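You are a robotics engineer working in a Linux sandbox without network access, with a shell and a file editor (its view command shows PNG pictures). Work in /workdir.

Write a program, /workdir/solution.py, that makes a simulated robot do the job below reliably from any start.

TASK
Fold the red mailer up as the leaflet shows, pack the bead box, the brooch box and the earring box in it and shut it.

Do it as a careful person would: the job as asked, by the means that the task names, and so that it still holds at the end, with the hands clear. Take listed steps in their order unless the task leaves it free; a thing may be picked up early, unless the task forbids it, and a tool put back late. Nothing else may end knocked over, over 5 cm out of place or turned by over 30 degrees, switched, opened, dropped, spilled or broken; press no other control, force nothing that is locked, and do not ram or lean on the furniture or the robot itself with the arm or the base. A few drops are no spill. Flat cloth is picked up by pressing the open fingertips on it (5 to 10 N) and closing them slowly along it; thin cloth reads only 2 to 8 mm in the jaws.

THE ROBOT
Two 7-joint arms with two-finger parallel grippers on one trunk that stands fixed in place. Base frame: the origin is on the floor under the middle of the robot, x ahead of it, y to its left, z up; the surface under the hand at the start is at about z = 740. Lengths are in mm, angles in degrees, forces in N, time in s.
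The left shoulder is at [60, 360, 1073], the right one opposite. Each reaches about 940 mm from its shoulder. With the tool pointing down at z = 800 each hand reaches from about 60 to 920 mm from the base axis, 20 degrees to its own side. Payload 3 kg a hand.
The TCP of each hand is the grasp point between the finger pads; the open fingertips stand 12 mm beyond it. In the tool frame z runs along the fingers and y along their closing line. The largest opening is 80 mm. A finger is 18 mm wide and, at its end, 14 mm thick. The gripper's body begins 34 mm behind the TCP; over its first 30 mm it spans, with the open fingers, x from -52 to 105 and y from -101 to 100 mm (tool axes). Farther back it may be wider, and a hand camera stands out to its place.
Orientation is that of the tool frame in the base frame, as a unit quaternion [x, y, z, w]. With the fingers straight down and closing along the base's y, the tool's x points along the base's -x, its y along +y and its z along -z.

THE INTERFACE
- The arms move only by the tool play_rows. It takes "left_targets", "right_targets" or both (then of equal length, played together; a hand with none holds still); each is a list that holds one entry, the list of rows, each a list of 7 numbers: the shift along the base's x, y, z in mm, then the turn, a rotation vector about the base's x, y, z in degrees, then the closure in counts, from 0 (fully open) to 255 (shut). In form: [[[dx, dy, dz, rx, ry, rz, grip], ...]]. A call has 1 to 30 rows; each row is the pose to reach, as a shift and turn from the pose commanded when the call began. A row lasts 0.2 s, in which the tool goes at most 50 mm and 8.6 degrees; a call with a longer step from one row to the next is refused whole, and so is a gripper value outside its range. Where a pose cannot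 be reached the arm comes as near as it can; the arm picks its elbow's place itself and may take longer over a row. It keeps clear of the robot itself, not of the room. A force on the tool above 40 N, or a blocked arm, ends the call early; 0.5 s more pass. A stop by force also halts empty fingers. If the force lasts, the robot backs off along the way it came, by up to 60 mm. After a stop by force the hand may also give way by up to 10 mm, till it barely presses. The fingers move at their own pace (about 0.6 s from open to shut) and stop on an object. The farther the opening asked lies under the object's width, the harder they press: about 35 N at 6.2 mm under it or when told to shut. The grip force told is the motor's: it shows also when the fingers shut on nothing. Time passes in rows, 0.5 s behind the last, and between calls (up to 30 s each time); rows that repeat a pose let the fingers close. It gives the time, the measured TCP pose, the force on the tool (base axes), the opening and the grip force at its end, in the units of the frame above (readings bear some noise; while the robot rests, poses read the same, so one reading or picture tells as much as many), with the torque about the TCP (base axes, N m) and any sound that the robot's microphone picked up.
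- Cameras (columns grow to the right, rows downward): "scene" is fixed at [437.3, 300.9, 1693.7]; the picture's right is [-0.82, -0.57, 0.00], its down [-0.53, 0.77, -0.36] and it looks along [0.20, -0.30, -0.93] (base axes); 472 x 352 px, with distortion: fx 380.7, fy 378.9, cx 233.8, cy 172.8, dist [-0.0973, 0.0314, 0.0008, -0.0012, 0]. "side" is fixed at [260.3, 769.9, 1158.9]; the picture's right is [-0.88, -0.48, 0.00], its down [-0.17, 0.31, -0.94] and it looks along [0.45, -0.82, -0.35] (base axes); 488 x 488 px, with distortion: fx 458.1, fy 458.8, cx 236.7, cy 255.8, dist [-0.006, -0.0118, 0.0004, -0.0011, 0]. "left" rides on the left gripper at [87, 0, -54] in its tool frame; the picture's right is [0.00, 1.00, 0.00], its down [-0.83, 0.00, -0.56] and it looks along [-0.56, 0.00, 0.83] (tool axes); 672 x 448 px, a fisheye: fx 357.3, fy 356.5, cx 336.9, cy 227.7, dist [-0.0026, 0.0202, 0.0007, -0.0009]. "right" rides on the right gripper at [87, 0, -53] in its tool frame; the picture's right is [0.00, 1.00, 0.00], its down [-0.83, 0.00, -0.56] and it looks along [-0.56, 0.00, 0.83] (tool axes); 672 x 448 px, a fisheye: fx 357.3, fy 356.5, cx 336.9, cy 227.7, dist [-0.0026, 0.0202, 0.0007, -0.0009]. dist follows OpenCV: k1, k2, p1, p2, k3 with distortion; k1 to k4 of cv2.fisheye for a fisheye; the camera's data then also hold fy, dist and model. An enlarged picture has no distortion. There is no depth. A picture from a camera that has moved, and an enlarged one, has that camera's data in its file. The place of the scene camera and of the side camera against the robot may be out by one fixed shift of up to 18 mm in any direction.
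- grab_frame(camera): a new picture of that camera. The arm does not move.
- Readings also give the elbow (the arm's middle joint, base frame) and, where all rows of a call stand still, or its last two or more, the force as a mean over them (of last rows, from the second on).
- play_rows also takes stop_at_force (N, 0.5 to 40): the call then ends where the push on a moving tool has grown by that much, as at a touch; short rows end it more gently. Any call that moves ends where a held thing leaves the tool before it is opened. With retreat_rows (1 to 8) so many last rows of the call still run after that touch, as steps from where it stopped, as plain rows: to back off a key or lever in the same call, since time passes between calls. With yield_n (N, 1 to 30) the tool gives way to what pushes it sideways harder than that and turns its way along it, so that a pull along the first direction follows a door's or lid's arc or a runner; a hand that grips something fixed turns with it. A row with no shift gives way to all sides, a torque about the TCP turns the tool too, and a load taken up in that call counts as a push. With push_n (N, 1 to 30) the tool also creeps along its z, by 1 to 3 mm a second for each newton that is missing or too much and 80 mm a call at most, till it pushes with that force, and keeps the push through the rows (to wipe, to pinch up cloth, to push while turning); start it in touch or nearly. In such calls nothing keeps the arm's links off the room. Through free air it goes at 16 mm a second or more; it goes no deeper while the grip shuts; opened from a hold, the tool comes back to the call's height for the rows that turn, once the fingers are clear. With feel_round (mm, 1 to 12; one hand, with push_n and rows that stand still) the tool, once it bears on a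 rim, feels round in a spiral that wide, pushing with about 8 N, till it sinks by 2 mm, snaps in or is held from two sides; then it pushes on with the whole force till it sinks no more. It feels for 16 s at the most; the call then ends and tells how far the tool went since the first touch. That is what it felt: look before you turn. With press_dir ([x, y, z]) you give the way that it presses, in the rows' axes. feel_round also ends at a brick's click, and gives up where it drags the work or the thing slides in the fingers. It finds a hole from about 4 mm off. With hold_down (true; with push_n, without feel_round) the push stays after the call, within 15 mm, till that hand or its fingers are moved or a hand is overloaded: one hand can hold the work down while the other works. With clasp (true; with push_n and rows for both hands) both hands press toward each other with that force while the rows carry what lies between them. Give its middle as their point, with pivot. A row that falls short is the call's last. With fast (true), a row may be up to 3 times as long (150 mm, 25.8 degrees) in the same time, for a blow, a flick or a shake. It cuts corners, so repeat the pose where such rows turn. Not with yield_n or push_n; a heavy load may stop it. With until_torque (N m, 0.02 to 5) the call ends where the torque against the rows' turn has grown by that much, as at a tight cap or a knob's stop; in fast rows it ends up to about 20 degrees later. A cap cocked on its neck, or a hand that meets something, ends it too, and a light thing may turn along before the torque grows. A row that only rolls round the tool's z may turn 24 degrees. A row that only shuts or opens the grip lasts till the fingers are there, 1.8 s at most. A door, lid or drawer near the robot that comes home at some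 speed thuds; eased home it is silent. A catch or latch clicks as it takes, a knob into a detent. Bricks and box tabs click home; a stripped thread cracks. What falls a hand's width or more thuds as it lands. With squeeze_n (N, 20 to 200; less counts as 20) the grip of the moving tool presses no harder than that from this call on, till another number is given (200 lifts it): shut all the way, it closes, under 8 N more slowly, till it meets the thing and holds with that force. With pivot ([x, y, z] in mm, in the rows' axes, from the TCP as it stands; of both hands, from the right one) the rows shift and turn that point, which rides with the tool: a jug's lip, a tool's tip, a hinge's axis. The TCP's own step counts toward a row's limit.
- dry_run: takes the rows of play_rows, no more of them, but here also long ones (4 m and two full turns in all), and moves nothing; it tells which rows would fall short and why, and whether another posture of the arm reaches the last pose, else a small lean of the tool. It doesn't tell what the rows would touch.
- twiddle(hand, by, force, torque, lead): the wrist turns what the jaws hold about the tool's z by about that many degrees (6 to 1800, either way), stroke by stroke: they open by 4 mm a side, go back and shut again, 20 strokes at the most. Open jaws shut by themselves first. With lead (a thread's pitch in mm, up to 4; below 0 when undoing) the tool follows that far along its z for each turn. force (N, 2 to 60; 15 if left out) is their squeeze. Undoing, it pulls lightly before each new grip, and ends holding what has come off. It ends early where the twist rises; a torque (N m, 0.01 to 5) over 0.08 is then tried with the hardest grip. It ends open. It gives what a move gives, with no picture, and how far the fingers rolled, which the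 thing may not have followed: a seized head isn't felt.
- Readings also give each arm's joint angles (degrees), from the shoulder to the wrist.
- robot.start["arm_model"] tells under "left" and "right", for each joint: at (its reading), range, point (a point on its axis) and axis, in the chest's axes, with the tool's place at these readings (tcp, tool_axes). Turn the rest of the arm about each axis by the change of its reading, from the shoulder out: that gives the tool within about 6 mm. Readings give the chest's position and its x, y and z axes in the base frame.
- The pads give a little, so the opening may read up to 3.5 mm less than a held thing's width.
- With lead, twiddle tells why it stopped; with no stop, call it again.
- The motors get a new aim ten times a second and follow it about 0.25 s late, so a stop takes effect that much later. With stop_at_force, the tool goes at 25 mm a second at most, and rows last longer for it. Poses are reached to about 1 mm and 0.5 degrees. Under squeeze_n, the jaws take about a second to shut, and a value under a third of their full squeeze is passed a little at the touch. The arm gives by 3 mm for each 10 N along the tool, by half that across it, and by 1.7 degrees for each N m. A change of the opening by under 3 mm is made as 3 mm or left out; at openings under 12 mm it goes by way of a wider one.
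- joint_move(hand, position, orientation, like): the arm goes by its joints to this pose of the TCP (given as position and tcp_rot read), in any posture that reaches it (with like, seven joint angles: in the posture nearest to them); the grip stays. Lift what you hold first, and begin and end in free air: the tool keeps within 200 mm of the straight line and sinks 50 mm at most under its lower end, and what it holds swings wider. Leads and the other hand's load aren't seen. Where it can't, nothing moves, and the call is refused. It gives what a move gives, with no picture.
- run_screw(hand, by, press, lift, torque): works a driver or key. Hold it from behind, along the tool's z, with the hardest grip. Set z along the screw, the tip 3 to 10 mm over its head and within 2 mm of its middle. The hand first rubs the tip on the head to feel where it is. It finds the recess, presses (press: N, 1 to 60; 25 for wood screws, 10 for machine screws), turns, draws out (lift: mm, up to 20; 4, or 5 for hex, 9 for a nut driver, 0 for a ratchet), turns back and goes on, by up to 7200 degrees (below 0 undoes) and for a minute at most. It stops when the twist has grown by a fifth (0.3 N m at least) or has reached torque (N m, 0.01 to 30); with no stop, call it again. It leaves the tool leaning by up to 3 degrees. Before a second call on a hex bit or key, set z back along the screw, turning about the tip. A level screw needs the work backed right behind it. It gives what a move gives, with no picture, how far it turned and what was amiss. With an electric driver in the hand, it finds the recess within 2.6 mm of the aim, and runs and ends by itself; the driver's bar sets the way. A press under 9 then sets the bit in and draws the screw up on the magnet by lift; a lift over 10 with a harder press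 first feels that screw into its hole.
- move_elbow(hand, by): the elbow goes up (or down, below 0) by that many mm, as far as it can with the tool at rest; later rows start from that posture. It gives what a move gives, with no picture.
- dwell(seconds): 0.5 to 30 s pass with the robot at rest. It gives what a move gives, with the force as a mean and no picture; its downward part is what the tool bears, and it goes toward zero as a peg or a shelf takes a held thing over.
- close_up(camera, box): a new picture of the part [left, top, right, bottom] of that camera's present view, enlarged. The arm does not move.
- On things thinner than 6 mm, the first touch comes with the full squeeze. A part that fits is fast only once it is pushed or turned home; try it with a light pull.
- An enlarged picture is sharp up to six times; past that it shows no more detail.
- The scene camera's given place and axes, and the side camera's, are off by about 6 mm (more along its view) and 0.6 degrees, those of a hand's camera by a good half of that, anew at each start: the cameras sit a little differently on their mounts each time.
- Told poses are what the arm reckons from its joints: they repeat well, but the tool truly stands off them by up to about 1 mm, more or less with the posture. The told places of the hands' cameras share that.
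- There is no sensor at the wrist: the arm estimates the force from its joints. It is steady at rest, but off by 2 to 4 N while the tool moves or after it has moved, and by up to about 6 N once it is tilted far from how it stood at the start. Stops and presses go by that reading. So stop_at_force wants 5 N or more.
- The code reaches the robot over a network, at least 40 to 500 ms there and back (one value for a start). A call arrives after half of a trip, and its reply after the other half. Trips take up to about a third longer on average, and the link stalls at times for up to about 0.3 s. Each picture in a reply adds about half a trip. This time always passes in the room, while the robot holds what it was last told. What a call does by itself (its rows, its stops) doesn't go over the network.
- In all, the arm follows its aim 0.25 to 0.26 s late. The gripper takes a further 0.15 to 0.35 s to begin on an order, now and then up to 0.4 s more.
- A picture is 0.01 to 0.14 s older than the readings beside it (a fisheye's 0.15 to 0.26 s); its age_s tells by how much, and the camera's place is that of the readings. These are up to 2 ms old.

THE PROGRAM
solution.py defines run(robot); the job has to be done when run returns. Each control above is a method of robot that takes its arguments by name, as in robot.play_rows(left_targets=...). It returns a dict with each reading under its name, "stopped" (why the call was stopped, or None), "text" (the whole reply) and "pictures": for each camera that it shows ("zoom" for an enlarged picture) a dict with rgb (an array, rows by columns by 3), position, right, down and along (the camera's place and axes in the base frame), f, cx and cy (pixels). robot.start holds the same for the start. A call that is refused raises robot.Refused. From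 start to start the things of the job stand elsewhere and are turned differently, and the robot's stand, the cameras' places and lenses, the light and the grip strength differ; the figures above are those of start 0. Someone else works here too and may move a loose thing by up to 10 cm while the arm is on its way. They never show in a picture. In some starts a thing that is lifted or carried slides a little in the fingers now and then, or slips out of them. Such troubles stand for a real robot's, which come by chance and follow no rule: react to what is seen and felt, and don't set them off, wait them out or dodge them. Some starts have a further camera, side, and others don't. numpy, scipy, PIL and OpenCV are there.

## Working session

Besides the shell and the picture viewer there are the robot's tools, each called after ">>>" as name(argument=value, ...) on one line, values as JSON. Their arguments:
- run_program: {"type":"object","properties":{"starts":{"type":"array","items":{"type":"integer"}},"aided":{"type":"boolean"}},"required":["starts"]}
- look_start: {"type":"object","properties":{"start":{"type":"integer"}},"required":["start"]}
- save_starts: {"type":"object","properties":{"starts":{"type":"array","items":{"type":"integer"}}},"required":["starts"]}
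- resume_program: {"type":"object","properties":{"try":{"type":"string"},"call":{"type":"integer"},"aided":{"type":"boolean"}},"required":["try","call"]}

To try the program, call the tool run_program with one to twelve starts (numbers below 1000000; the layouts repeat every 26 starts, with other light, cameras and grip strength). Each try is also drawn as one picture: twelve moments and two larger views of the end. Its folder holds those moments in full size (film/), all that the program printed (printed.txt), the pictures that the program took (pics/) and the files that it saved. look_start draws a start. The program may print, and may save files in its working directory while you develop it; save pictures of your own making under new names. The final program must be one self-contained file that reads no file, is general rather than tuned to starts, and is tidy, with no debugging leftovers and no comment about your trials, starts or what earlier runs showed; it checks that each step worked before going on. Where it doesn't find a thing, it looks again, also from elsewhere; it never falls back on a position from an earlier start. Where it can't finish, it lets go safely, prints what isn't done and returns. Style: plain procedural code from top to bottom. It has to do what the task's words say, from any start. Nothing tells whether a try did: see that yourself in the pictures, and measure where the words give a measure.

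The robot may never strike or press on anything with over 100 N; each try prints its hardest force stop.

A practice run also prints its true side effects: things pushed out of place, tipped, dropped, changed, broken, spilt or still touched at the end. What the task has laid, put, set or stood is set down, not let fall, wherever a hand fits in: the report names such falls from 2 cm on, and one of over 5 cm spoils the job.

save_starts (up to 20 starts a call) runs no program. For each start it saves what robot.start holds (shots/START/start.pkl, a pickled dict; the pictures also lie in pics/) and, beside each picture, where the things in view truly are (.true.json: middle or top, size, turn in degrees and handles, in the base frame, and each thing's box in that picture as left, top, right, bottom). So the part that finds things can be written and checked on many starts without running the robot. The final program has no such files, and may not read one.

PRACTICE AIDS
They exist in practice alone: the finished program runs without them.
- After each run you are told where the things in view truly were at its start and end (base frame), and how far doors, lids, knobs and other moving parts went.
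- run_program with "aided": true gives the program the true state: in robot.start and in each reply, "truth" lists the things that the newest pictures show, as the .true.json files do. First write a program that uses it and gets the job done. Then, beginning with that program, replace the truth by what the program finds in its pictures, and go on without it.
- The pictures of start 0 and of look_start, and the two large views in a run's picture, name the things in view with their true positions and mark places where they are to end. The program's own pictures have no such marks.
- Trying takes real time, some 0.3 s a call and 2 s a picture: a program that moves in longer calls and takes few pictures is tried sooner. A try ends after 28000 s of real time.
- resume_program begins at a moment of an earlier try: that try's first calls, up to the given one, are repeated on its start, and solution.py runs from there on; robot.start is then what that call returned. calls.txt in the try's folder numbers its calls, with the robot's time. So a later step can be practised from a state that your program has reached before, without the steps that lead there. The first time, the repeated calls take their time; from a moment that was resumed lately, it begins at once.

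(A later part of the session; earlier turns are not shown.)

```bash
cd /workdir; ls; ls src dev; wc -l src/* dev/*.py; cat src/p1.py
```

```text
dev
pics
runs
shots
solution.py
src
start0
v
dev:
A.pkl
B.pkl
bik.py
e1.py
e10.py
e2.py
e3.py
e4.py
e5.py
e6.py
e7.py
e8.py
e9.py
env.py
kin.py
l1.py
l10.py
l11.py
l2.py
l3.py
l4.py
l4b.py
l5.py
l6.py
l7.py
l8.py
l9.py
last.sh
lib0.py
lib1.py
mk.sh
rec.pkl
rec.py
s1.py
s2.py
s3.py
scan.pkl
scan.py
scan2.py
sim.py
t.py
t1.py
t2.py
t3.py
t4.py
t5.py
t6.py
top.py
u1.py
u1_good026.py
vt.py
vt1.py
vt2.py
vt3.py
vt4.py
vt5.py
vt6.py

src:
p1.py
   339 src/p1.py
    25 dev/bik.py
    18 dev/e1.py
    18 dev/e10.py
    24 dev/e2.py
     4 dev/e3.py
     6 dev/e4.py
    10 dev/e5.py
    15 dev/e6.py
     6 dev/e7.py
     6 dev/e8.py
    11 dev/e9.py
    12 dev/env.py
    50 dev/kin.py
     4 dev/l1.py
     6 dev/l10.py
    13 dev/l11.py
     8 dev/l2.py
    11 dev/l3.py
     5 dev/l4.py
     5 dev/l4b.py
     5 dev/l5.py
     5 dev/l6.py
     7 dev/l7.py
     5 dev/l8.py
     3 dev/l9.py
    89 dev/lib0.py
    44 dev/lib1.py
    18 dev/rec.py
    65 dev/s1.py
    41 dev/s2.py
    72 dev/s3.py
    20 dev/scan.py
     8 dev/scan2.py
   170 dev/sim.py
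    18 dev/t.py
   130 dev/t1.py
    14 dev/t2.py
    21 dev/t3.py
     2 dev/t4.py
    15 dev/t5.py
     9 dev/t6.py
    19 dev/top.py
   220 dev/u1.py
   208 dev/u1_good026.py
    13 dev/vt.py
    13 dev/vt1.py
    12 dev/vt2.py
     9 dev/vt3.py
    26 dev/vt4.py
    11 dev/vt5.py
     7 dev/vt6.py
  1895 total
"""Fold the red mailer, pack the three jewellery boxes in it and shut it.

Lengths are in mm, angles in degrees, forces in N. The mailer has a frame of its own: the origin lies on
the table under the middle of the base panel, u runs to the right along the long side, v toward the lid
and h upward. A side is +1 (right) or -1 (left); each hand works on its own side of the mailer.
A pose is a pair of a position and a rotation matrix; a third entry, where there is one, is the opening.
"""
import re

import cv2
import numpy as np
from scipy.optimize import least_squares
from scipy.spatial.transform import Rotation

LEFT, RIGHT = -1, 1
NAME = {LEFT: 'left', RIGHT: 'right'}
U, V, H = np.eye(3)

CARD = 2.7          # thickness of the card
HALF_DEPTH = 51.5   # from the middle of the base to the creases of the front and back walls
HALF_WIDTH = 88.3   # the same for the side walls
WALL = 63.0         # from the foot of a wall to its top
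RIM = 65.7          # top of the folded side walls
RED = 0.19          # the least redness of the card in a picture
BOX_HEIGHT = 16.0
BOX_SIZE = {'bead box': (55.0, 36.0), 'earring box': (50.0, 40.0), 'brooch box': (46.0, 46.0)}

robot = None
known = {}      # what the pictures have told: the mailer's pose, its creases' angles, the cameras' errors
aim = {}        # side: the pose and opening last commanded
latest = {}     # the robot's newest readings


class Trouble(Exception):
    """A step did not go as planned."""


# ---------------------------------------------------------------- geometry

def vec(*values):
    return np.array(values, float)


def unit(v):
    return np.asarray(v, float) / np.linalg.norm(v, axis=-1, keepdims=True)


def sin(a):
    return np.sin(np.radians(a))


def cos(a):
    return np.cos(np.radians(a))


def turn(axis, a):
    return cv2.Rodrigues(np.radians(a) * np.asarray(axis, float))[0]


def wrapped(a, period=360):
    return (a + period / 2) % period - period / 2


def tool_axes(z, x):
    z = unit(z)
    x = unit(x - z * (x @ z))
    return np.column_stack([x, np.cross(z, x), z])


DOWN = tool_axes(-H, -U)


def mailer_frame():
    return vec(known['x'], known['y'], known['z']), turn(H, known['yaw'])


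def in_room(point):
    origin, axes = mailer_frame()
    return origin + axes @ point


def in_mailer(point):
    origin, axes = mailer_frame()
    return (point - origin) @ axes


# ---------------------------------------------------------------- the mailer's panels

def rectangle(u0, u1, v0, v1):
    return [(u0, v0), (u1, v0), (u1, v1), (u0, v1)]


def describe_panels():
    """For each panel of the flat blank: its parent, a point and the axis of its crease, and its outline."""
    tuck = [(72.7, 214), (72.7, 249.5), (69.3, 261), (61.5, 269.2), (50, 272.2)]
    ear = [(85, 55.2), (128, 55.2), (132.5, 59), (132.5, 97), (106.5, 111.3), (85, 112.6)]
    wing = [(77, 117.5), (92.5, 121), (106.4, 129.6), (118.7, 142.4), (131, 160), (131.3, 189.3), (77, 208.8)]
    panels = {
        'base': (None, None, None, rectangle(-HALF_WIDTH, HALF_WIDTH, -HALF_DEPTH, HALF_DEPTH)),
        'front': ('base', -HALF_DEPTH * V, -U, rectangle(-85, 85, -114.5, -HALF_DEPTH)),
        'back': ('base', HALF_DEPTH * V, U, rectangle(-85, 85, HALF_DEPTH, 114.6)),
        'lid': ('back', 114.6 * V, U, rectangle(-77, 77, 114.6, 214)),
        'tuck': ('lid', 214 * V, U, tuck + [(-u, v) for u, v in tuck[::-1]]),
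    }
    for side, name in NAME.items():
        for part, parent, outline in (
                ('front ear', 'front', [(u, -v) for u, v in ear]),
                ('back ear', 'back', ear),
                ('wall', 'base', rectangle(HALF_WIDTH, 151.3, -53, 53)),
                ('wall top', f'{name} wall', rectangle(151.3, 158.2, -48.8, 48.8)),
                ('inner wall', f'{name} wall top', [(158.2, -48.8), (219.4, -45.9), (219.4, 45.9), (158.2, 48.8)]),
                ('wing', 'lid', wing)):
            panels[f'{name} {part}'] = (parent, side * outline[0][0] * U, -side * V,
                                        [(side * u, v) for u, v in outline])
    return panels


def sample_outline(corners, spacing):
    """Points along a convex outline, and the outward normal at each."""
    corners = np.array([(u, v, 0) for u, v in corners], float)
    points, normals = [], []
    for a, b in zip(corners, np.roll(corners, -1, 0)):
        normal = unit(np.cross(b - a, H))
        count = max(1, int(np.linalg.norm(b - a) / spacing))
        points += [a + (b - a) * (k + 1) / (count + 1) for k in range(count)]
        normals += [normal * np.sign(normal @ (a - corners.mean(0)))] * count
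    return np.array(points), np.array(normals)


def on_crease(name, points):
    """Which points of a panel's outline lie on a crease; the others lie on a cut edge."""
    lines = [panel[1:3] for other, panel in PANELS.items() if other != 'base' and name in (other, panel[0])]
    return np.any([np.abs((points - point) @ np.cross(axis, H)) < 0.1 for point, axis in lines], axis=0)


PANELS = describe_panels()
CREASES = [name for name in PANELS if name != 'base']
OUTLINES = {name: sample_outline(panel[3], 4) for name, panel in PANELS.items()}
BORDERS = {name: sample_outline(panel[3], 1000) for name, panel in PANELS.items()}


def panel_poses(state):
    """Where each panel stands in the room, as an offset and a rotation of the flat blank."""
    poses = {'base': (vec(state['x'], state['y'], state['z'] + CARD / 2), turn(H, state['yaw']))}
    for name in CREASES:
        parent, point, axis, _ = PANELS[name]
        offset, axes = poses[parent]
        fold = turn(axis, state[name])
        poses[name] = (offset + axes @ (point - fold @ point), axes @ fold)
    return poses


def first_hit(poses, eye, points):
    """How far along each ray from the eye to a point the first panel lies; 1 is at the point itself."""
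    nearest = np.full(len(points), np.inf)
    for name, (offset, axes) in poses.items():
        start, rays = (eye - offset) @ axes, (points - eye) @ axes
        share = (np.sign(start[2]) * CARD / 2 - start[2]) / (rays[:, 2] + 1e-9)
        on_border, normals = BORDERS[name]
        inside = ((start + share[:, None] * rays) @ normals.T <= (on_border * normals).sum(1)).all(1)
        nearest = np.where(inside & (share > 0), np.minimum(nearest, share), nearest)
    return nearest


# ---------------------------------------------------------------- pictures

def mount_keys(side):
    return [f'{NAME[side]} camera {k}' for k in range(6)]


def make_view(side, picture):
    """A hand camera's picture, with the colour measures that the searches use."""
    rgb = cv2.GaussianBlur(np.asarray(picture['rgb'], np.float32), (0, 0), 0.6)
    red, green, blue = cv2.split(rgb)
    view = dict(picture, side=side, colour=rgb)
    view['axes'] = np.column_stack([picture['right'], picture['down'], picture['along']])
    view['redness'] = (red - green) / (red + green + 12)
    view['red level'] = red - 1.15 * green
    view['warmth'] = (red - blue) / (red + green + blue + 30)
    return view


def camera_pose(view, state):
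    error = np.array([state[key] for key in mount_keys(view['side'])])
    return view['position'] + view['axes'] @ error[:3], view['axes'] @ turn(error[3:], 1)


def project(view, state, points):
    eye, axes = camera_pose(view, state)
    seen = (points - eye) @ axes
    radius = np.hypot(seen[..., 0], seen[..., 1]) + 1e-9
    angle = np.arctan2(radius, seen[..., 2])
    bent = angle * (1 + sum(k * angle ** (2 * n + 2) for n, k in enumerate(view['dist'])))
    return seen[..., :2] * (bent / radius)[..., None] * [view['f'], view['fy']] + [view['cx'], view['cy']]


def in_sight(view, pixels):
    """Which pixels lie in the picture and clear of the hand's own open fingers."""
    column, row = pixels[..., 0], pixels[..., 1]
    height, width = view['colour'].shape[:2]
    fingers = (row > 0.69 * height) & (np.abs(column - view['cx']) > 0.14 * width)
    return (column > 4) & (column < width - 5) & (row > 4) & (row < 0.92 * height) & ~fingers


def pick_up_pixels(image, pixels):
    pixels = pixels.astype(np.float32)
    return cv2.remap(image, pixels[..., 0], pixels[..., 1], cv2.INTER_LINEAR, borderMode=cv2.BORDER_REPLICATE)


def find_edges(level, belongs, pixels, normals, reach):
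    """Search along each normal for the fall in level where the picture belongs stops being positive.

    Gives the offsets in pixels and which searches found such a place."""
    if not len(pixels):
        return np.zeros(0), np.zeros(0, bool)
    offsets = np.arange(-reach - 3, reach + 3.1, 0.5)
    line = pixels[:, None] + normals[:, None] * offsets[:, None]
    profile, inside = pick_up_pixels(level, line), pick_up_pixels(belongs, line) > 0
    step = np.roll(profile, 2, 1) - np.roll(profile, -2, 1)
    likely = np.roll(inside, 4, 1) & ~(np.roll(inside, -2, 1) & np.roll(inside, -4, 1))
    likely &= (step >= np.roll(step, 1, 1)) & (step >= np.roll(step, -1, 1)) & (np.abs(offsets) <= reach)
    score = np.maximum(step, 0) * likely * np.exp(-(offsets / reach) ** 2)
    best, rows = score.argmax(1), np.arange(len(pixels))
    before, peak, after = (step[rows, best + k] for k in (-1, 0, 1))
    fraction = (after - before) / (2 * np.maximum(2 * peak - before - after, 1e-6))
    return offsets[best] + 0.5 * fraction, score[rows, best] > 0


def outline_in_view(name, pose, eye):
    """A panel's outline as it shows from the eye: its points on the blank and in the room, the way outward
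    across the line of sight, and the width that the card's brown core shows at each."""
    offset, axes = pose
    flat, outward = OUTLINES[name]
    rays = unit(flat - (eye - offset) @ axes)
    across = unit(np.cross(np.cross(H, outward), rays))
    across *= np.sign((across * outward).sum(1, keepdims=True))
    rounded = on_crease(name, flat)
    face = flat - H * np.sign(rays[:, 2:]) * CARD / 2
    flat = np.where(rounded[:, None], flat + across * CARD / 2, face)
    core = -CARD * (outward * rays).sum(1) * ~rounded
    notch = (name == 'front') & (np.abs(flat[:, 0]) < 14) & ~rounded
    use = (np.abs(rays[:, 2]) > 0.1) & ~notch
    columns = (np.full(len(flat), name), flat, offset + flat @ axes.T, offset + (face - outward) @ axes.T,
               across @ axes.T, np.cross(H, outward) @ axes.T, core)
    return [column[use] for column in columns]


def mailer_edges(view, state, reach, names=PANELS):
    """Match the panels' outlines with the borders of red in the picture.

    Gives, for every outline point that ought to show: its panel, its place on the blank, the pixel found
    for it, the outline's normal in the picture and whether the search found anything."""
    poses = panel_poses(state)
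    eye = camera_pose(view, state)[0]
    parts = [outline_in_view(name, poses[name], eye) for name in names]
    panel, flat, points, inner, across, along, core = (np.concatenate(column) for column in zip(*parts))
    distance = np.linalg.norm(points - eye, axis=1)
    across = across * distance[:, None] / view['f']
    pixels = project(view, state, points)
    normals = unit(project(view, state, points + along) - pixels)[:, ::-1] * [1, -1]
    normals *= np.sign((normals * (project(view, state, points + across) - pixels)).sum(1, keepdims=True))
    unhidden = first_hit(poses, eye, inner) > 1 - 1.5 / distance
    skyline = np.all([np.isinf(first_hit(poses, eye, points + k * across)) for k in (2.5, 6)], axis=0)
    use = unhidden & (skyline | (core > 2 * distance / view['f'])) & in_sight(view, pixels)
    offsets, found = find_edges(view['red level'], view['redness'] - RED, pixels[use], normals[use], reach)
    return panel[use], flat[use], pixels[use] + normals[use] * offsets[:, None], normals[use], found


def adjust(state, doubts, misses):
    """Change the entries named in doubts, each within about its doubt, till the misses in pixels are least."""
    keys = list(doubts)
    start, scale = np.array([state[key] for key in keys]), np.array([doubts[key] for key in keys])

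    def changed(step):
        return {**state, **dict(zip(keys, start + step * scale))}

    def residuals(step):
        miss = misses(changed(step))
        return np.concatenate([np.sign(miss) * np.sqrt(np.log1p(miss ** 2)), step])

    return changed(least_squares(residuals, np.zeros(len(keys)), method='lm', max_nfev=12 * len(keys)).x)


def fit_mailer(views, state, doubts, reaches):
    """Fit the model to the pictures, searching ever nearer. Gives the state and the share of edges found."""
    for reach in reaches:
        matches = [mailer_edges(view, state, reach) for view in views]
        share = np.concatenate([match[4] for match in matches] + [np.zeros(20)]).mean()
        matches = [[column[match[4]] for column in match[:4]] for match in matches]
        members = [{name: match[0] == name for name in set(match[0])} for match in matches]

        def misses(trial):
            poses, result = panel_poses(trial), []
            for view, (_, flat, pixels, normals), member in zip(views, matches, members):
                points = np.empty_like(flat)
                for name, rows in member.items():
                    points[rows] = poses[name][0] + flat[rows] @ poses[name][1].T
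                result.append(((project(view, trial, points) - pixels) * normals).sum(1))
            return np.concatenate(result) / max(0.7, reach / 4)

        state = adjust(state, doubts, misses)
    return state, share


# ---------------------------------------------------------------- the table seen from above

CELL = 3.0
MAP_X, MAP_Y = np.meshgrid(np.arange(250, 1150, CELL), np.arange(-750, 600, CELL), indexing='ij')


def from_above(view, key, height=0):
    """One measure of the picture laid out on the table's plane, and where it was seen."""
    pixels = project(view, known, np.dstack([MAP_X, MAP_Y, np.full_like(MAP_X, known['z'] + height)]))
    return pick_up_pixels(view[key], pixels), in_sight(view, pixels)


def to_cells(points):
    """Room points as OpenCV's (column, row) on the map."""
    return np.stack([points[..., 1] - MAP_Y[0, 0], points[..., 0] - MAP_X[0, 0]], -1) / CELL


def search_blank(views):
    """The place and turn where the flat blank's shape best covers the red on the table, and how well."""
    evidence = np.zeros(MAP_X.shape, np.float32)
    for view in views:
        redness, seen = from_above(view, 'redness')
        evidence += seen * np.where(redness > RED, 1, -1)
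    evidence = cv2.copyMakeBorder(np.sign(evidence), 100, 100, 100, 100, cv2.BORDER_CONSTANT)
    results = []
    for yaw in range(-180, 180, 3):
        shape = np.zeros((201, 201), np.float32)
        for panel in PANELS.values():
            corners = np.array(panel[3]) @ turn(H, yaw)[:2, :2].T
            cv2.fillConvexPoly(shape, np.int32(np.round(corners[:, ::-1] / CELL + 100)), 1)
        shape = 2 * shape - cv2.dilate(shape, np.ones((15, 15)))
        _, best, _, (column, row) = cv2.minMaxLoc(cv2.matchTemplate(evidence, shape, cv2.TM_CCORR))
        results.append((best / np.abs(shape).sum(), MAP_X[row, column], MAP_Y[row, column], yaw))
    quality, x, y, yaw = max(results)
    return {'x': x, 'y': y, 'yaw': yaw}, quality
```

```bash
cd /workdir/dev; cat lib0.py; cat lib1.py; cat mk.sh last.sh
```

```text
import numpy as np, cv2, json, pickle
from scipy.spatial.transform import Rotation as Rot
A=np.array
def log(*a):
    with open('log.txt','a') as f: print(*a,file=f)
TABLE=740.0
S={'robot':None,'cmd':{},'grip':{},'last':None}
def unit(v):
    v=A(v,float); return v/np.linalg.norm(v)
def rz(a): return Rot.from_euler('z',a,degrees=True).as_matrix()
def rv(axis,a): return Rot.from_rotvec(unit(axis)*np.radians(a)).as_matrix()
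def frame(z,x):
    z=unit(z); x=A(x,float); x=unit(x-z*(x@z)); return np.column_stack([x,np.cross(z,x),z])
DOWN=frame([0,0,-1],[-1,0,0])
def measured(h,r=None):
    r=r or S['last']
    return A(r[h+'_position'],float),Rot.from_quat(r[h+'_tcp_rot']).as_matrix()
def init(robot):
    S['robot']=robot; r=robot.start
    if 'left_position' not in r: r=robot.dwell(seconds=0.5)
    S['last']=r
    for h in('left','right'):
        S['cmd'][h]=measured(h); S['grip'][h]=r[h+'_grip_width']
def counts(w): return float(np.clip(round(255*(1-w/80.0)),0,255))
def split(R,mid=0):
    """an orientation as a lean (rotation vector) after a roll about the vertical"""
    z=R[:,2]; ax=np.cross([0,0,-1.],z); lean=ax/(np.linalg.norm(ax)+1e-12)*np.arccos(np.clip(-z[2],-1,1))
    x=Rot.from_rotvec(-lean).apply(R[:,0]); roll=np.degrees(np.arctan2(-x[1],-x[0]))
    return lean,(roll-mid+180)%360-180+mid
def interp(p0,R0,p1,R1,n,mid=0):
    (l0,r0),(l1,r1)=split(R0,mid),split(R1,mid)
    return [(p0+(p1-p0)*t,Rot.from_rotvec(l0+(l1-l0)*t).as_matrix()@rz(r0+(r1-r0)*t)@DOWN) for t in np.arange(1,n+1)/n]
def nsteps(p0,R0,p1,R1,step,rstep,mid=0):
    (l0,r0),(l1,r1)=split(R0,mid),split(R1,mid)
    turn=np.degrees(np.linalg.norm(l1-l0))*0.75+abs(r1-r0)
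    turn=max(turn,np.degrees(Rot.from_matrix(R1@R0.T).magnitude()))
    return max(1,int(np.ceil(max(np.linalg.norm(p1-p0)/step,turn/rstep)-1e-6)))
def play(paths,**kw):
    """paths: hand -> list of (p,R,width)"""
    n=max(len(v) for v in paths.values())
    paths={h:v+[v[-1]]*(n-len(v)) for h,v in paths.items()}
    for i in range(0,n,30):
        args={}
        for h,v in paths.items():
            p0,R0=S['cmd'][h]
            args[h+'_targets']=[[[*map(float,p-p0),*map(float,np.degrees(Rot.from_matrix(R@R0.T).as_rotvec())),counts(w)] for p,R,w in v[i:i+30]]]
        r=S['robot'].play_rows(**args,**kw); S['last']=r
        for h,v in paths.items():
            p,R,w=v[i:i+30][-1]; S['cmd'][h]=(p,R); S['grip'][h]=w
        extra=[l for l in r['text'].split('\n') if not l.startswith(('clock','left_','right_','chest','left joints','right joints','stops so far'))]
        if extra and 'as much as was asked' not in extra[0]: log('  !',r['clock'],' '.join(extra)[:260])
        for h in paths:
            e=np.linalg.norm(measured(h)[0]-S['cmd'][h][0])
            if e>12 and not r['stopped']: log('  ! off',h,round(e,1)); S['cmd'][h]=measured(h)
        if r['stopped'] or 'push_n' in kw or 'yield_n' in kw:
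            for h in paths: S['cmd'][h]=measured(h)
            if r['stopped']: break
    return r
def path(h,pts,step=40,rstep=8):
    p0,R0=S['cmd'][h]; w=S['grip'][h]; out=[]; mid=45 if h=='left' else -45
    for q in pts:
        p1=p0 if q[0] is None else A(q[0],float)
        R1=R0 if len(q)<2 or q[1] is None else q[1]
        w1=w if len(q)<3 or q[2] is None else q[2]
        n=nsteps(p0,R0,p1,R1,step,rstep,mid)
        out+=[(p,R,w+(w1-w)*(k+1)/n) for k,(p,R) in enumerate(interp(p0,R0,p1,R1,n,mid))]; w=w1
        p0,R0=p1,R1
    return out
def go(h,p=None,R=None,w=None,step=40,rstep=8,**kw):
    return play({h:path(h,[(p,R,w)],step,rstep)},**kw)
def via(h,pts,step=40,rstep=8,**kw):
    return play({h:path(h,pts,step,rstep)},**kw)
def project(c,P):
    d=A(P,float).reshape(-1,3)-c['position']
    x,y,z=d@c['right'],d@c['down'],d@c['along']
    m=c.get('model')
    if m=='fisheye':
        r=np.hypot(x,y)+1e-9; t=np.arctan2(r,z); k=c['dist']
        s=t*(1+k[0]*t**2+k[1]*t**4+k[2]*t**6+k[3]*t**8)/r
        u,v=x*s,y*s
    else:
        u,v=x/z,y/z
        if m=='radial':
            k=c['dist']; r2=np.minimum(u*u+v*v,2); s=1+k[0]*r2+k[1]*r2**2+k[4]*r2**3
            u,v=u*s+2*k[2]*u*v+k[3]*(r2+2*u*u),v*s+k[2]*(r2+2*v*v)+2*k[3]*u*v
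    return np.column_stack([c['f']*u+c['cx'],c.get('fy',c['f'])*v+c['cy']])
def truth(r=None):
    return {t['name'].replace('red mailer ',''):t for t in (r or S['last']).get('truth',[])}
def save(name,obj): pickle.dump(obj,open(name+'.pkl','wb'))
M={}
def set_mailer(c,yaw): M['c']=A([c[0],c[1],TABLE]); M['R']=rz(yaw)
def mailer_truth(r=None):
    m=truth(r)['red mailer']; set_mailer(m['centre'],m['yaw'])
def W(p): return M['c']+M['R']@A(p,float)
def Minv(p): return M['R'].T@(A(p,float)-M['c'])
def tip(p,z,x,off=(0,0,12)):
    """TCP pose that puts the tool point off at p (mailer frame)"""
    R=M['R']@frame(z,x); return W(p)-R@A(off,float),R
SH={'front wall':'F','back wall':'B','lid':'lid','tuck flap':'tuck'}
for s,S_ in(('left','L'),('right','R')):
    for n,k in(('front ear','fe'),('back ear','be'),('outer wall','o'),('wall top','t'),('inner wall','i'),('lid wing','w')): SH[s+' '+n]=S_+k
def st(tag='',r=None,hands=('left','right')):
    r=r or S['last']; T=truth(r); o=f"{tag} t{r['clock']:.0f} "
    for h in hands:
        p,R=measured(h,r)
        o+=f"{h[0]}:{','.join(f'{x:.0f}' for x in Minv(p+R[:,2]*12))} F{','.join(f'{x:.0f}' for x in M['R'].T@A(r[h+'_ft_force']))} w{r[h+'_grip_width']:.0f} "
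    if 'red mailer' in T:
        m=T['red mailer']; o+=f" M{','.join(f'{x:.0f}' for x in Minv(m['centre']))} y{m['yaw']:.0f} "
    o+=' '.join(f"{k}={T[n]['now']:.0f}" for n,k in SH.items() if n in T and abs(T[n]['now'])>3.5)
    if S.get('q'): o+=' q'+' '.join(str(np.round(r.get(h+'_joint angles',[0])).astype(int).tolist()).replace(' ','') for h in hands)
    log(o)
def snap(cam='scene',p=(0,0,30),rad=170):
    robot=S['robot']; c=S['cams'][cam] if cam in('scene','side') else robot.grab_frame(camera=cam)['pictures'][cam]
    q=W(p); x,y=project(c,q)[0]; d=c['f']*rad/np.linalg.norm(q-c['position']); H,Wd=c['rgb'].shape[:2]
    r=robot.close_up(camera=cam,box=[int(max(0,x-d)),int(max(0,y-d)),int(min(Wd,x+d)),int(min(H,y+d))])
    S['last']={**S['last'],'truth':r.get('truth',[])}
    return r
def cams(robot):
    S['cams']={k:robot.grab_frame(camera=k)['pictures'][k] for k in('scene','side')}
def touch(h,d,f=6,step=3):
    p,R=S['cmd'][h]
    return go(h,p+A(d,float),step=step,stop_at_force=f)
def press(h,n=12,rows=6):
    p,R=S['cmd'][h]
    return play({h:[(p,R,S['grip'][h])]*rows},push_n=n,hold_down=True)
def sd(a): return np.sin(np.radians(a))
def cd(a): return np.cos(np.radians(a))
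def Fm(h): return M['R'].T@A(S['last'][h+'_ft_force'])
def ang(k):
    T=truth()
    for n,kk in SH.items():
        if kk==k and n in T: return T[n]['now']
def dwell(s): S['last']=S['robot'].dwell(seconds=s)
#!/bin/bash
cd /workdir/dev; cat "$@" > ../solution.py
#!/bin/bash
d=$(ls -d /workdir/runs/* | tail -1); echo $d; cat $d/log.txt | cut -c1-${1:-260}
```

```bash
cd /workdir/dev; cat u1.py
```

```text
CARD=2.7
U,V,H=np.eye(3)
SIDE={1:'right',-1:'left'}
def sync():
    T=truth(); m=T.get('red mailer')
    if m is None: snap(); T=truth(); m=T['red mailer']
    src=[[0,0]]; dst=[m['centre'][:2]]
    for n,p in(('front wall',(0,-51.5)),('back wall',(0,51.5)),('left outer wall',(-88.3,0)),('right outer wall',(88.3,0))):
        if n in T: src.append(p); dst.append(T[n]['pivot'][:2])
    src=A(src,float); dst=A(dst,float); a=src-src.mean(0); b=dst-dst.mean(0)
    yaw=m['yaw']
    if len(src)>=4:
        y2=np.degrees(np.arctan2((a[:,0]*b[:,1]-a[:,1]*b[:,0]).sum(),(a*b).sum())); yaw=yaw+np.clip((y2-yaw+180)%360-180,-0.5,0.5)
    c=dst.mean(0)-rz(yaw)[:2,:2]@src.mean(0); set_mailer(c,yaw)
def look(): snap(); sync()
def shot(tag,**k):
    if hasattr(type(S['robot']),'shot'): S['robot'].shot(tag,**k)
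    elif S.get('pics'): snap('side')
def fingers(p,z,x,side=None,w=0,face=0):
    """pose with the tip (or the face of the finger on that side) at p"""
    R=frame(z,x); off=A([0,0,12.])
    if side is not None: off[1]=np.sign(R[:,1]@A(side,float))*(w/2+face)
    return tip(p,z,x,off)
def aside(s,pitch,yaw=0):
    """tool axes for a hand that comes from side s, pitched down, yawed toward the front"""
    d=-s*U*cd(yaw)-V*sd(yaw)
    return d*cd(pitch)-H*sd(pitch),d*sd(pitch)+H*cd(pitch)
def std(p,w=0,lean=None,side=None,face=0):
    """hand from above, jaws along u, camera to the front; lean: (toward u, toward v) of the hand, degrees"""
    lu,lv=lean or (0,0); z=-unit([np.tan(np.radians(lu)),np.tan(np.radians(lv)),1])
    return fingers(p,z,-V,side,w,face)
def transit(h,p,R,w=None,high=150):
    p0,R0=S['cmd'][h]; top=TABLE+high
    if h in S.setdefault('stale',set()):
        go(h,A([p0[0],p0[1],max(p0[2]+10,top)])); S['cmd'][h]=measured(h); S['stale'].discard(h); p0,R0=S['cmd'][h]
    via(h,[(A([p0[0],p0[1],max(p0[2],top)]),R0),(A([p[0],p[1],max(p[2],top)]),R,w),(p,R)])
def crease(a,r,u,off=0,f=1):
    """point off behind the front (f=-1) or back wall at angle a, r from its crease"""
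    return A([u,f*(51.5+r*cd(a)+off*sd(a)),CARD/2+r*sd(a)-off*cd(a)])
def hold(h,uv,z,x,w,n=25,top=CARD,high=150):
    z=unit(z); p=A([uv[0],uv[1],top+7*np.hypot(z[0],z[1])])
    transit(h,*fingers(p+H*30,z,x),w,high); f0=Fm(h)[2]; go(h,*fingers(p+H*2,z,x),step=10); give=0.15*(-H+z*(-z@H)); asked=0
    for k in range(4):
        asked+=0.9*(n-(Fm(h)[2]-f0)); go(h,*fingers(p+give*asked,z,x),step=2)
        if Fm(h)[2]-f0>n-4: break
    st('hold',hands=[h])
def hold_side(s,n=28): hold(SIDE[s],(s*182,0),*aside(s,52),76,n)
def release(h,up=90,out=(0,0,0)):
    p,R=measured(h); via(h,[(p+H*4,R)],step=3); go(h,p+H*up+M['R']@A(out,float))
def park(s): transit(SIDE[s],*std([s*260,-20,200]),None,200)
def lift_front():
    hold('right',(50,62),*aside(1,55),80)
    at=lambda v,h:fingers([-35,v,h],-H,-U,V,80,14)
    transit('left',*at(-124,6),80); via('left',[at(-124,0.2),at(-119,0.2)],step=2); f0=Fm('left')
    for k in range(14):
        go('left',*at(-118+k,0.2))
        if (f0-Fm('left'))@V>6: break
    st(f'felt{k}',hands=['left']); v0=-118+k
    via('left',[at(v0+63*(1-cd(t))+t/60,0.2+62*sd(t)) for t in(2,4,7,10,15,20,27,34,41,48,55,62,68)],step=7); st('arc',hands=['left'])
    dwell(4)
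    via('left',[at(-100,52),at(-125,55),at(-125,100)],step=20); st('rest')
def grip_front(s,a,u,r=40,lean=0):
    """pose of the hand from side s that holds the front wall at angle a"""
    down=V*cd(a)-H*sd(a)
    return fingers(crease(a,r,u,0,-1),down*cd(lean)-s*U*sd(lean),s*U)
def pinch_front(s,a,u,lean=0,high=150):
    h=SIDE[s]; transit(h,*grip_front(s,a,u,85,lean),56,high); go(h,*grip_front(s,a,u,40,lean),step=15); go(h,w=0); st('pinched',hands=[h])
def heaved(pose,up,roll):
    """that pose after the mailer is raised and rolled (right side up) about its middle"""
    Q=rv(M['R']@-V,roll); return M['c']+Q@(pose[0]-M['c'])+H*up,Q@pose[1]
def swung(pose,b):
    """that pose after the base is swung up by b about the back wall's crease"""
    Q=rv(M['R']@-U,b); c=W([0,51.5,CARD/2]); return c+Q@(pose[0]-c),Q@pose[1]
def carry(c,yaw,a=58,u=-35):
    pinch_front(-1,a,u,18,110); release('right',120,(130,0,0)); p,R=S['cmd']['left']; go('left',p+H*12,step=15)
    set_mailer(c,yaw); p,R=grip_front(-1,a,u,40,18); via('left',[(p+H*12,R),(p,R)],step=15,rstep=4); st('carried',hands=['left'])
def raise_back(c,yaw,u=-35):
    hold('right',(62,152),*aside(1,52),76,20); shot('hold')
    at=lambda b:swung(grip_front(-1,np.interp(b,(0,30,84),(58,40,22)),u,40,18),b)
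    via('left',[at(b) for b in(6,12,20,30,40,50,60,72,84)],step=12,rstep=5); st('swung'); shot('swung'); dwell(7)
    via('left',[at(b) for b in(70,58,48)],step=12,rstep=5); release('right',30,(150,0,0)); st('let go')
    set_mailer(c,yaw)
    via('left',[(p+H*3,R) for p,R in(at(b) for b in(35,22,10,0))]+[grip_front(-1,b,u,40,18) for b in(58,75,90)],step=12,rstep=5); dwell(3); st('F90',hands=['left'])
    via('left',[grip_front(-1,b,u,40,18) for b in(75,58)],step=12,rstep=5); go('left',w=40); go('left',*grip_front(-1,58,u,100,18)); st('B rest',hands=['left'])
def bear(h,n):
    f0=Fm(h)[2]-3; p,R=S['cmd'][h]; down=0
    for k in range(5):
        down+=np.clip(0.45*(n-(Fm(h)[2]-f0)),0,5); go(h,p-H*down,step=2); st(f'down{down:.0f}',hands=[h])
        if Fm(h)[2]-f0>n-2: break
    dwell(8); st('held',hands=[h])
def overfold_back(rest=46,u=15):
    h='right'
    def edge(a): return std(crease(a,220+0.3*(a-rest),u,1.4)+V*9-H*24,0,(10,0))
    def at(a,r,lean): return std(crease(a,r,u,1.4)+A([0,6.5*sd(a-lean),-2*cd(a)]),0,(10,lean))
    p,R=edge(rest); transit(h,p+M['R']@V*22,R,0,215)
    via(h,[edge(a) for a in np.linspace(rest,72,6)]+[at(a,200,l) for a,l in((85,0),(100,0),(115,5),(128,12),(139,20))],step=14); st('B over',hands=[h]); shot('B over')
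    via(h,[at(a,r,22) for a,r in((137,150),(134,100),(132,60),(134,46),(139,46))],step=12); st('slid',hands=[h])
    bear(h,15); shot('B pushed')
    via(h,[at(a,r,l) for a,r,l in((134,60,22),(134,150,22),(130,205,12),(110,205,0),(90,205,0),(72,205,0),(72,250,0))],step=25); st('B rest',hands=[h])
def overfold_front(rest=50,u=30):
    h='right'; ln=(12,-5)
    edge=lambda a:std(crease(a,63,u,1.4,-1)-V*9-H*19,0,ln)
    at=lambda a,r:std(crease(a,r,u,1.4,-1)+A([0,-6.5*sd(a),-2*cd(a)]),0,ln)
    via(h,[std([u,-40,260],0,ln)]); transit(h,*std([u,-128,18],0,ln),0,high=120)
    via(h,[edge(a) for a in(rest,60,72,85)]+[at(a,44) for a in(100,112,125,138)],step=10); st('F over',hands=[h])
    bear(h,15); shot('F over')
    via(h,[at(115,50),at(80,55),std([u,-100,90],0,ln)],step=25); st('F rest',hands=[h])
def ears(s,a=85,hh=30,pitch=24,low=14):
    h=SIDE[s]; wall=51.5+hh*cd(a)
    def one(f,e,extra=0,d=45):
        off=1.4+extra; p=[s*(85+d*cd(e)+off*sd(e)),f*(52.5-d*sd(e)+off*cd(e)),low]
        if f<0: return (*fingers(p,*aside(s,40),V,0,14),0)
        w=np.interp(e,(0,75),(70,30)); return (*fingers(p,*aside(s,40),V,w),w)
    def both(e,d,outer):
        u=85+d*cd(e)+1.4*sd(e); w=2*(wall-d*sd(e)+1.4*cd(e))-28*outer
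        return (*fingers([s*u,0,hh],*aside(s,pitch)),w)
    out=M['R']@U*s
    for f,deep in((1,72),(-1,78)):
        p,R,w=one(f,0,10)
        if f>0: transit(h,p+out*50,R,w,110)
        via(h,[(p+out*50,R,w),(p,R,w)],step=30); via(h,[one(f,e) for e in np.linspace(0,deep,6)],step=6); st('ear',hands=[h]); shot('ear'); dwell(2)
        p,R,w=one(f,25,4); via(h,[one(f,deep-25,2),(p,R,w),(p+out*45,R,w)],step=15); st('rest',hands=[h])
    via(h,[(*fingers([s*155,0,hh],*aside(s,pitch)),76),(*fingers([s*117,0,hh],*aside(s,pitch)),76)],step=15); st('ears',hands=[h]); shot('ears')
    via(h,[both(e,40,0) for e in(35,45,55,65,75,90)]+[both(e,26,1) for e in(105,120,135)],step=5); st('both',hands=[h]); shot('both'); dwell(8)
    via(h,[both(110,26,1),(*fingers([s*150,0,hh+10],*aside(s,pitch)),20)],step=15); st('ears rest',hands=[h])
def nudge(s,deep=89):
    h=SIDE[s]; at=lambda a,r=198:std(crease(a,r,s*45,1.4)+V*9,0,(s*25,0))
    transit(h,*at(62,205),0,260); via(h,[at(a) for a in(70,80,deep)],step=14); st('nudged',hands=[h]); shot('nudge')
    via(h,[at(80),at(78,245)],step=14); st('B up',hands=[h])
def raise_flap(s,a=85):
    h,g=SIDE[s],SIDE[-s]; u=-s*60
    at=lambda t,r=105:fingers([s*(88.3+r*cd(t)+5*sd(t)),-30,1.35+r*sd(t)-7*cd(t)],*aside(s,np.interp(t,(25,45,90),(32,20,25))))
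    pinch_front(-s,a,u,24); transit(h,*fingers([s*262,-30,45],*aside(s,32)),0)
    p,R=grip_front(-s,90,u,40,24); go(g,p,R,step=8,rstep=5); st('F90',hands=[g])
    go(g,*heaved((p,R),38,s*11),step=15,rstep=4); st('heaved',hands=[g])
    go(h,*at(27,108),step=20); shot('under'); go(g,p,R,step=8,rstep=3); st('on shelf')
    via(h,[at(t) for t in(35,45,60,75,85,93)],step=14); st('flap up'); shot('flap up')
def roll(s,v=-14):
    h=SIDE[s]; V2=((-90,10),); dwell(5)
    at=lambda t,r=105:fingers([s*(88.3+r*cd(t)+5*sd(t)),-30,1.35+r*sd(t)-7*cd(t)],*aside(s,25))
    via(h,[at(70),at(48,115),at(42,165)],step=25); st('flap rest',hands=[h])
    if s>0: nudge(s); p,R=S['cmd'][h]; go(h,*std([s*200,v,260],0,(s*25,0)))
    push=lambda u,hh,w,l:(*std([s*u,v,hh],w,(s*l,0),-s*U,14),w)
    pad=lambda u,hh,w,l:(*std([s*u,v,hh],w,(s*l,0),s*U,0),w)
    transit(h,*push(200,70,0,45)[:2],0,high=150)
    for q in(push(165,75,0,45),push(130,92,10,45),push(105,100,30,45),push(86,102,50,45),push(66,96,55,45),pad(94,50,52,45),pad(90.5,46,50,35),pad(90.5,46,46,18),pad(90.5,46,44,0),pad(90.5,25,40,0)):
        via(h,[q],step=10,rstep=5); st('roll',hands=[h]); shot('roll',views=V2)
    seat(s)
def seat(s,v=-14):
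    h=SIDE[s]; pad=lambda hh,w:(*std([s*90.6,v,hh],w,(0,0),s*U,0),w)
    for w,hh in((30,22),(26,17.5),(20,17.5),(15,17.5),(10,17.5),(6,17.5),(14,19),(14,15)):
        r=via(h,[pad(hh,w)]*2,step=3); snap('side'); st(f'w{w}',hands=[h])
        if 'click' in r['text']: break
def unclamp(s,v=-14):
    h=SIDE[s]; go(h,*std([s*85,v,25]),30); via(h,[std([s*85,v,76]),std([s*180,v,100],0,(s*25,0))]); st('rolled')
def unpinch(s):
    h=SIDE[s]; go(h,w=36); go(h,*grip_front(s,90,s*60,120,24)); st('free')

TOP=65.7; HINGE=64.4
def hold_wall(s,n=28):
    h=SIDE[s]; ax=aside(s,8); at=lambda u,hh:fingers([s*u,0,TOP+9+hh],*ax)
    transit(h,*at(135,6),56,130); go(h,*at(82,4),step=12); f0=Fm(h)[2]; asked=0
    for k in range(4):
        asked+=0.9*(n-(Fm(h)[2]-f0)); go(h,*at(82,-0.15*asked),step=2)
        if Fm(h)[2]-f0>n-4: break
    st('hold',hands=[h])
def off_wall(s): release(SIDE[s],2,(s*80,0,0))
def lid_v(hh):
    snap('scene',(0,50,100)); b=ang('B') or 89; a=ang('lid') or 0; return 51.5+63*cd(b)+(hh-HINGE)*cd(b+a)
def fold_wing(s,hh=128,gap=10):
    h=SIDE[s]; ax=aside(s,6); vl=lid_v(hh)
    def push(e,extra=0,d=43):
        off=1.4+extra; return (*fingers([s*(77+d*cd(e)+off*sd(e)),vl-d*sd(e)+off*cd(e),hh],*ax,-V,0,14),0)
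    def jaws(u,front,rear): return (*fingers([s*u,vl+(rear-front)/2,hh],*ax),front+rear)
    p,R,w=push(0,14); out=M['R']@U*s
    transit(h,p+out*45,R,0,130); via(h,[(p,R,w)],step=20)
    via(h,[push(e) for e in(0,10,20,32,45,60,75,90)],step=6); st('wing',hands=[h]); shot('wing')
    via(h,[jaws(78.5,34,24)]*3+[jaws(70,34,20),jaws(64,34,8),jaws(55,32,3),jaws(48,24,1.4),jaws(45,gap-1.4,1.4),jaws(45,gap-1.4,1.4)],step=5); st('wing shut',hands=[h]); shot('wing shut'); dwell(8)
    via(h,[jaws(48,24,4),jaws(55,34,8),jaws(85,34,8),jaws(150,34,8)],step=12); st('wing rest',hands=[h])
def on_tuck(a,t,r,off=0):
    """point r along the tuck and off outside it, lid at a, tuck at t"""
    return A([0,51.5-99.4*sd(a)-r*sd(a+t)+off*cd(a+t),HINGE+99.4*cd(a)+r*cd(a+t)+off*sd(a+t)])
def crease_tuck(s=1,u=46,deep=80):
    h=SIDE[s]; dv=lid_v(190)-51.5; at=lambda t,back=0:fingers(on_tuck(0,t,31+back*cd(55))+V*dv+U*s*(u+back*sd(55)),(V*sd(t)-H*cd(t))*cd(55)-s*U*sd(55),H*cd(t)-V*sd(t))
    transit(h,*at(0,55),64,240); go(h,*at(0),step=15); go(h,w=0); st('tuck pinched',hands=[h])
    via(h,[at(t) for t in np.linspace(10,deep,8)],step=8,rstep=5); st('tuck bent',hands=[h]); shot('tuck'); dwell(4)
    via(h,[at(t) for t in(70,60,50,44)],step=8,rstep=5); go(h,w=30); go(h,*at(44,60)); st('tuck rest',hands=[h])
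def shut(s=1,u=0):
    h=SIDE[s]; V2=((-20,12),); dv=lid_v(164)-51.5; hinge=A([0,51.5,HINGE])
    def span(P,lean,w):
        j=V*cd(lean)+H*sd(lean); return (*fingers(P+j*w/2+U*s*u,V*sd(lean)-H*cd(lean),s*U),w)
    def at(a,t,lean,gap=0,r=35):
        P=on_tuck(a,t,r,1.4); n=V*cd(a)+H*sd(a)
        return span(P,lean,(1.4+gap-(P-hinge)@n)/cd(a-lean))
    transit(h,*span(A([0,31+dv,222]),0,64)[:2],64,240)
    seq=[span(A([0,v+dv*k,hh]),0,64) for v,k,hh in((31,1,198),(20.5,1,181),(17.5,0.9,165),(18,0.7,155))]+[at(5,112,0,12),at(15,115,4,2),at(30,115,10),at(45,115,16),at(55,114,20),at(63,112,20)]
    for k,q in enumerate(seq): via(h,[q],step=7); snap(); st(f'k{k}',hands=[h]); shot(f'k{k}',views=V2)
    def lid_at(a,rl,low,w):
        Q=hinge+rl*(H*cd(a)-V*sd(a))+1.4*(V*cd(a)+H*sd(a)); lean=np.degrees(np.arcsin((Q[2]-low)/w))
        return span(Q-w*(V*cd(lean)+H*sd(lean)),lean,w)
    for q in(lid_at(67,53,72,60),lid_at(75,55,70,62),lid_at(83,58,68,62)):
        via(h,[q],step=5); snap(); st('in',hands=[h]); shot('in',views=V2)
    off_wall(-s)
    for hh in(67,65):
        via(h,[span(A([0,-66,hh]),0,62)],step=3); snap(); st('down',hands=[h]); shot('down',views=V2)
    dwell(4); via(h,[span(A([0,-66,72]),0,62)],step=3); snap(); st('eased'); via(h,[span(A([0,-66,150]),0,62)]); dwell(3); snap(); st('shut'); shot('shut',views=V2)
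def leave_front(s):
    h=SIDE[s]; go(h,w=30); p,R=grip_front(s,90,s*60,74,24); via(h,[(p,R),(p+M['R']@A([s*30,-70,10]),R)]); st('free')

def pack(c,yaw,top,w,u,lean,v=-4,deep=8):
    h='left'; R=rz((yaw+90)%180-90)@DOWN; p=A([c[0],c[1],top-deep+12])
    transit(h,p+H*30,R,w+20,130); go(h,p,step=10); go(h,w=0); st('box',hands=[h]); go(h,p+H*25,step=15)
    low=CARD+1+(16-deep)*cd(lean)+w/2*abs(sd(lean)) if lean else 21.5
    at=lambda du,hh:std([u+du*np.sign(lean),v,hh],0,(lean,0))
    transit(h,*at(4,95),None,110); via(h,[at(3,35),at(0,low)],step=8); st('set',hands=[h]); shot('set',views=((-90,20),))
    via(h,[(None,None,w+6)]*4); st('open',hands=[h]); shot('open',views=((-90,60),)); via(h,[at(3,40),at(5,95)],step=15); st('out',hands=[h])
def keep(tag,*cs):
    for c in cs:
        r=S['robot'].grab_frame(camera=c); S['last']={**S['last'],'truth':r.get('truth',[])}
        save(f'{tag}_{c}',{'pic':r['pictures'][c],'truth':r.get('truth',[]),'M':dict(M),'read':{k:v for k,v in S['last'].items() if k.startswith(('left_','right_'))}})
```

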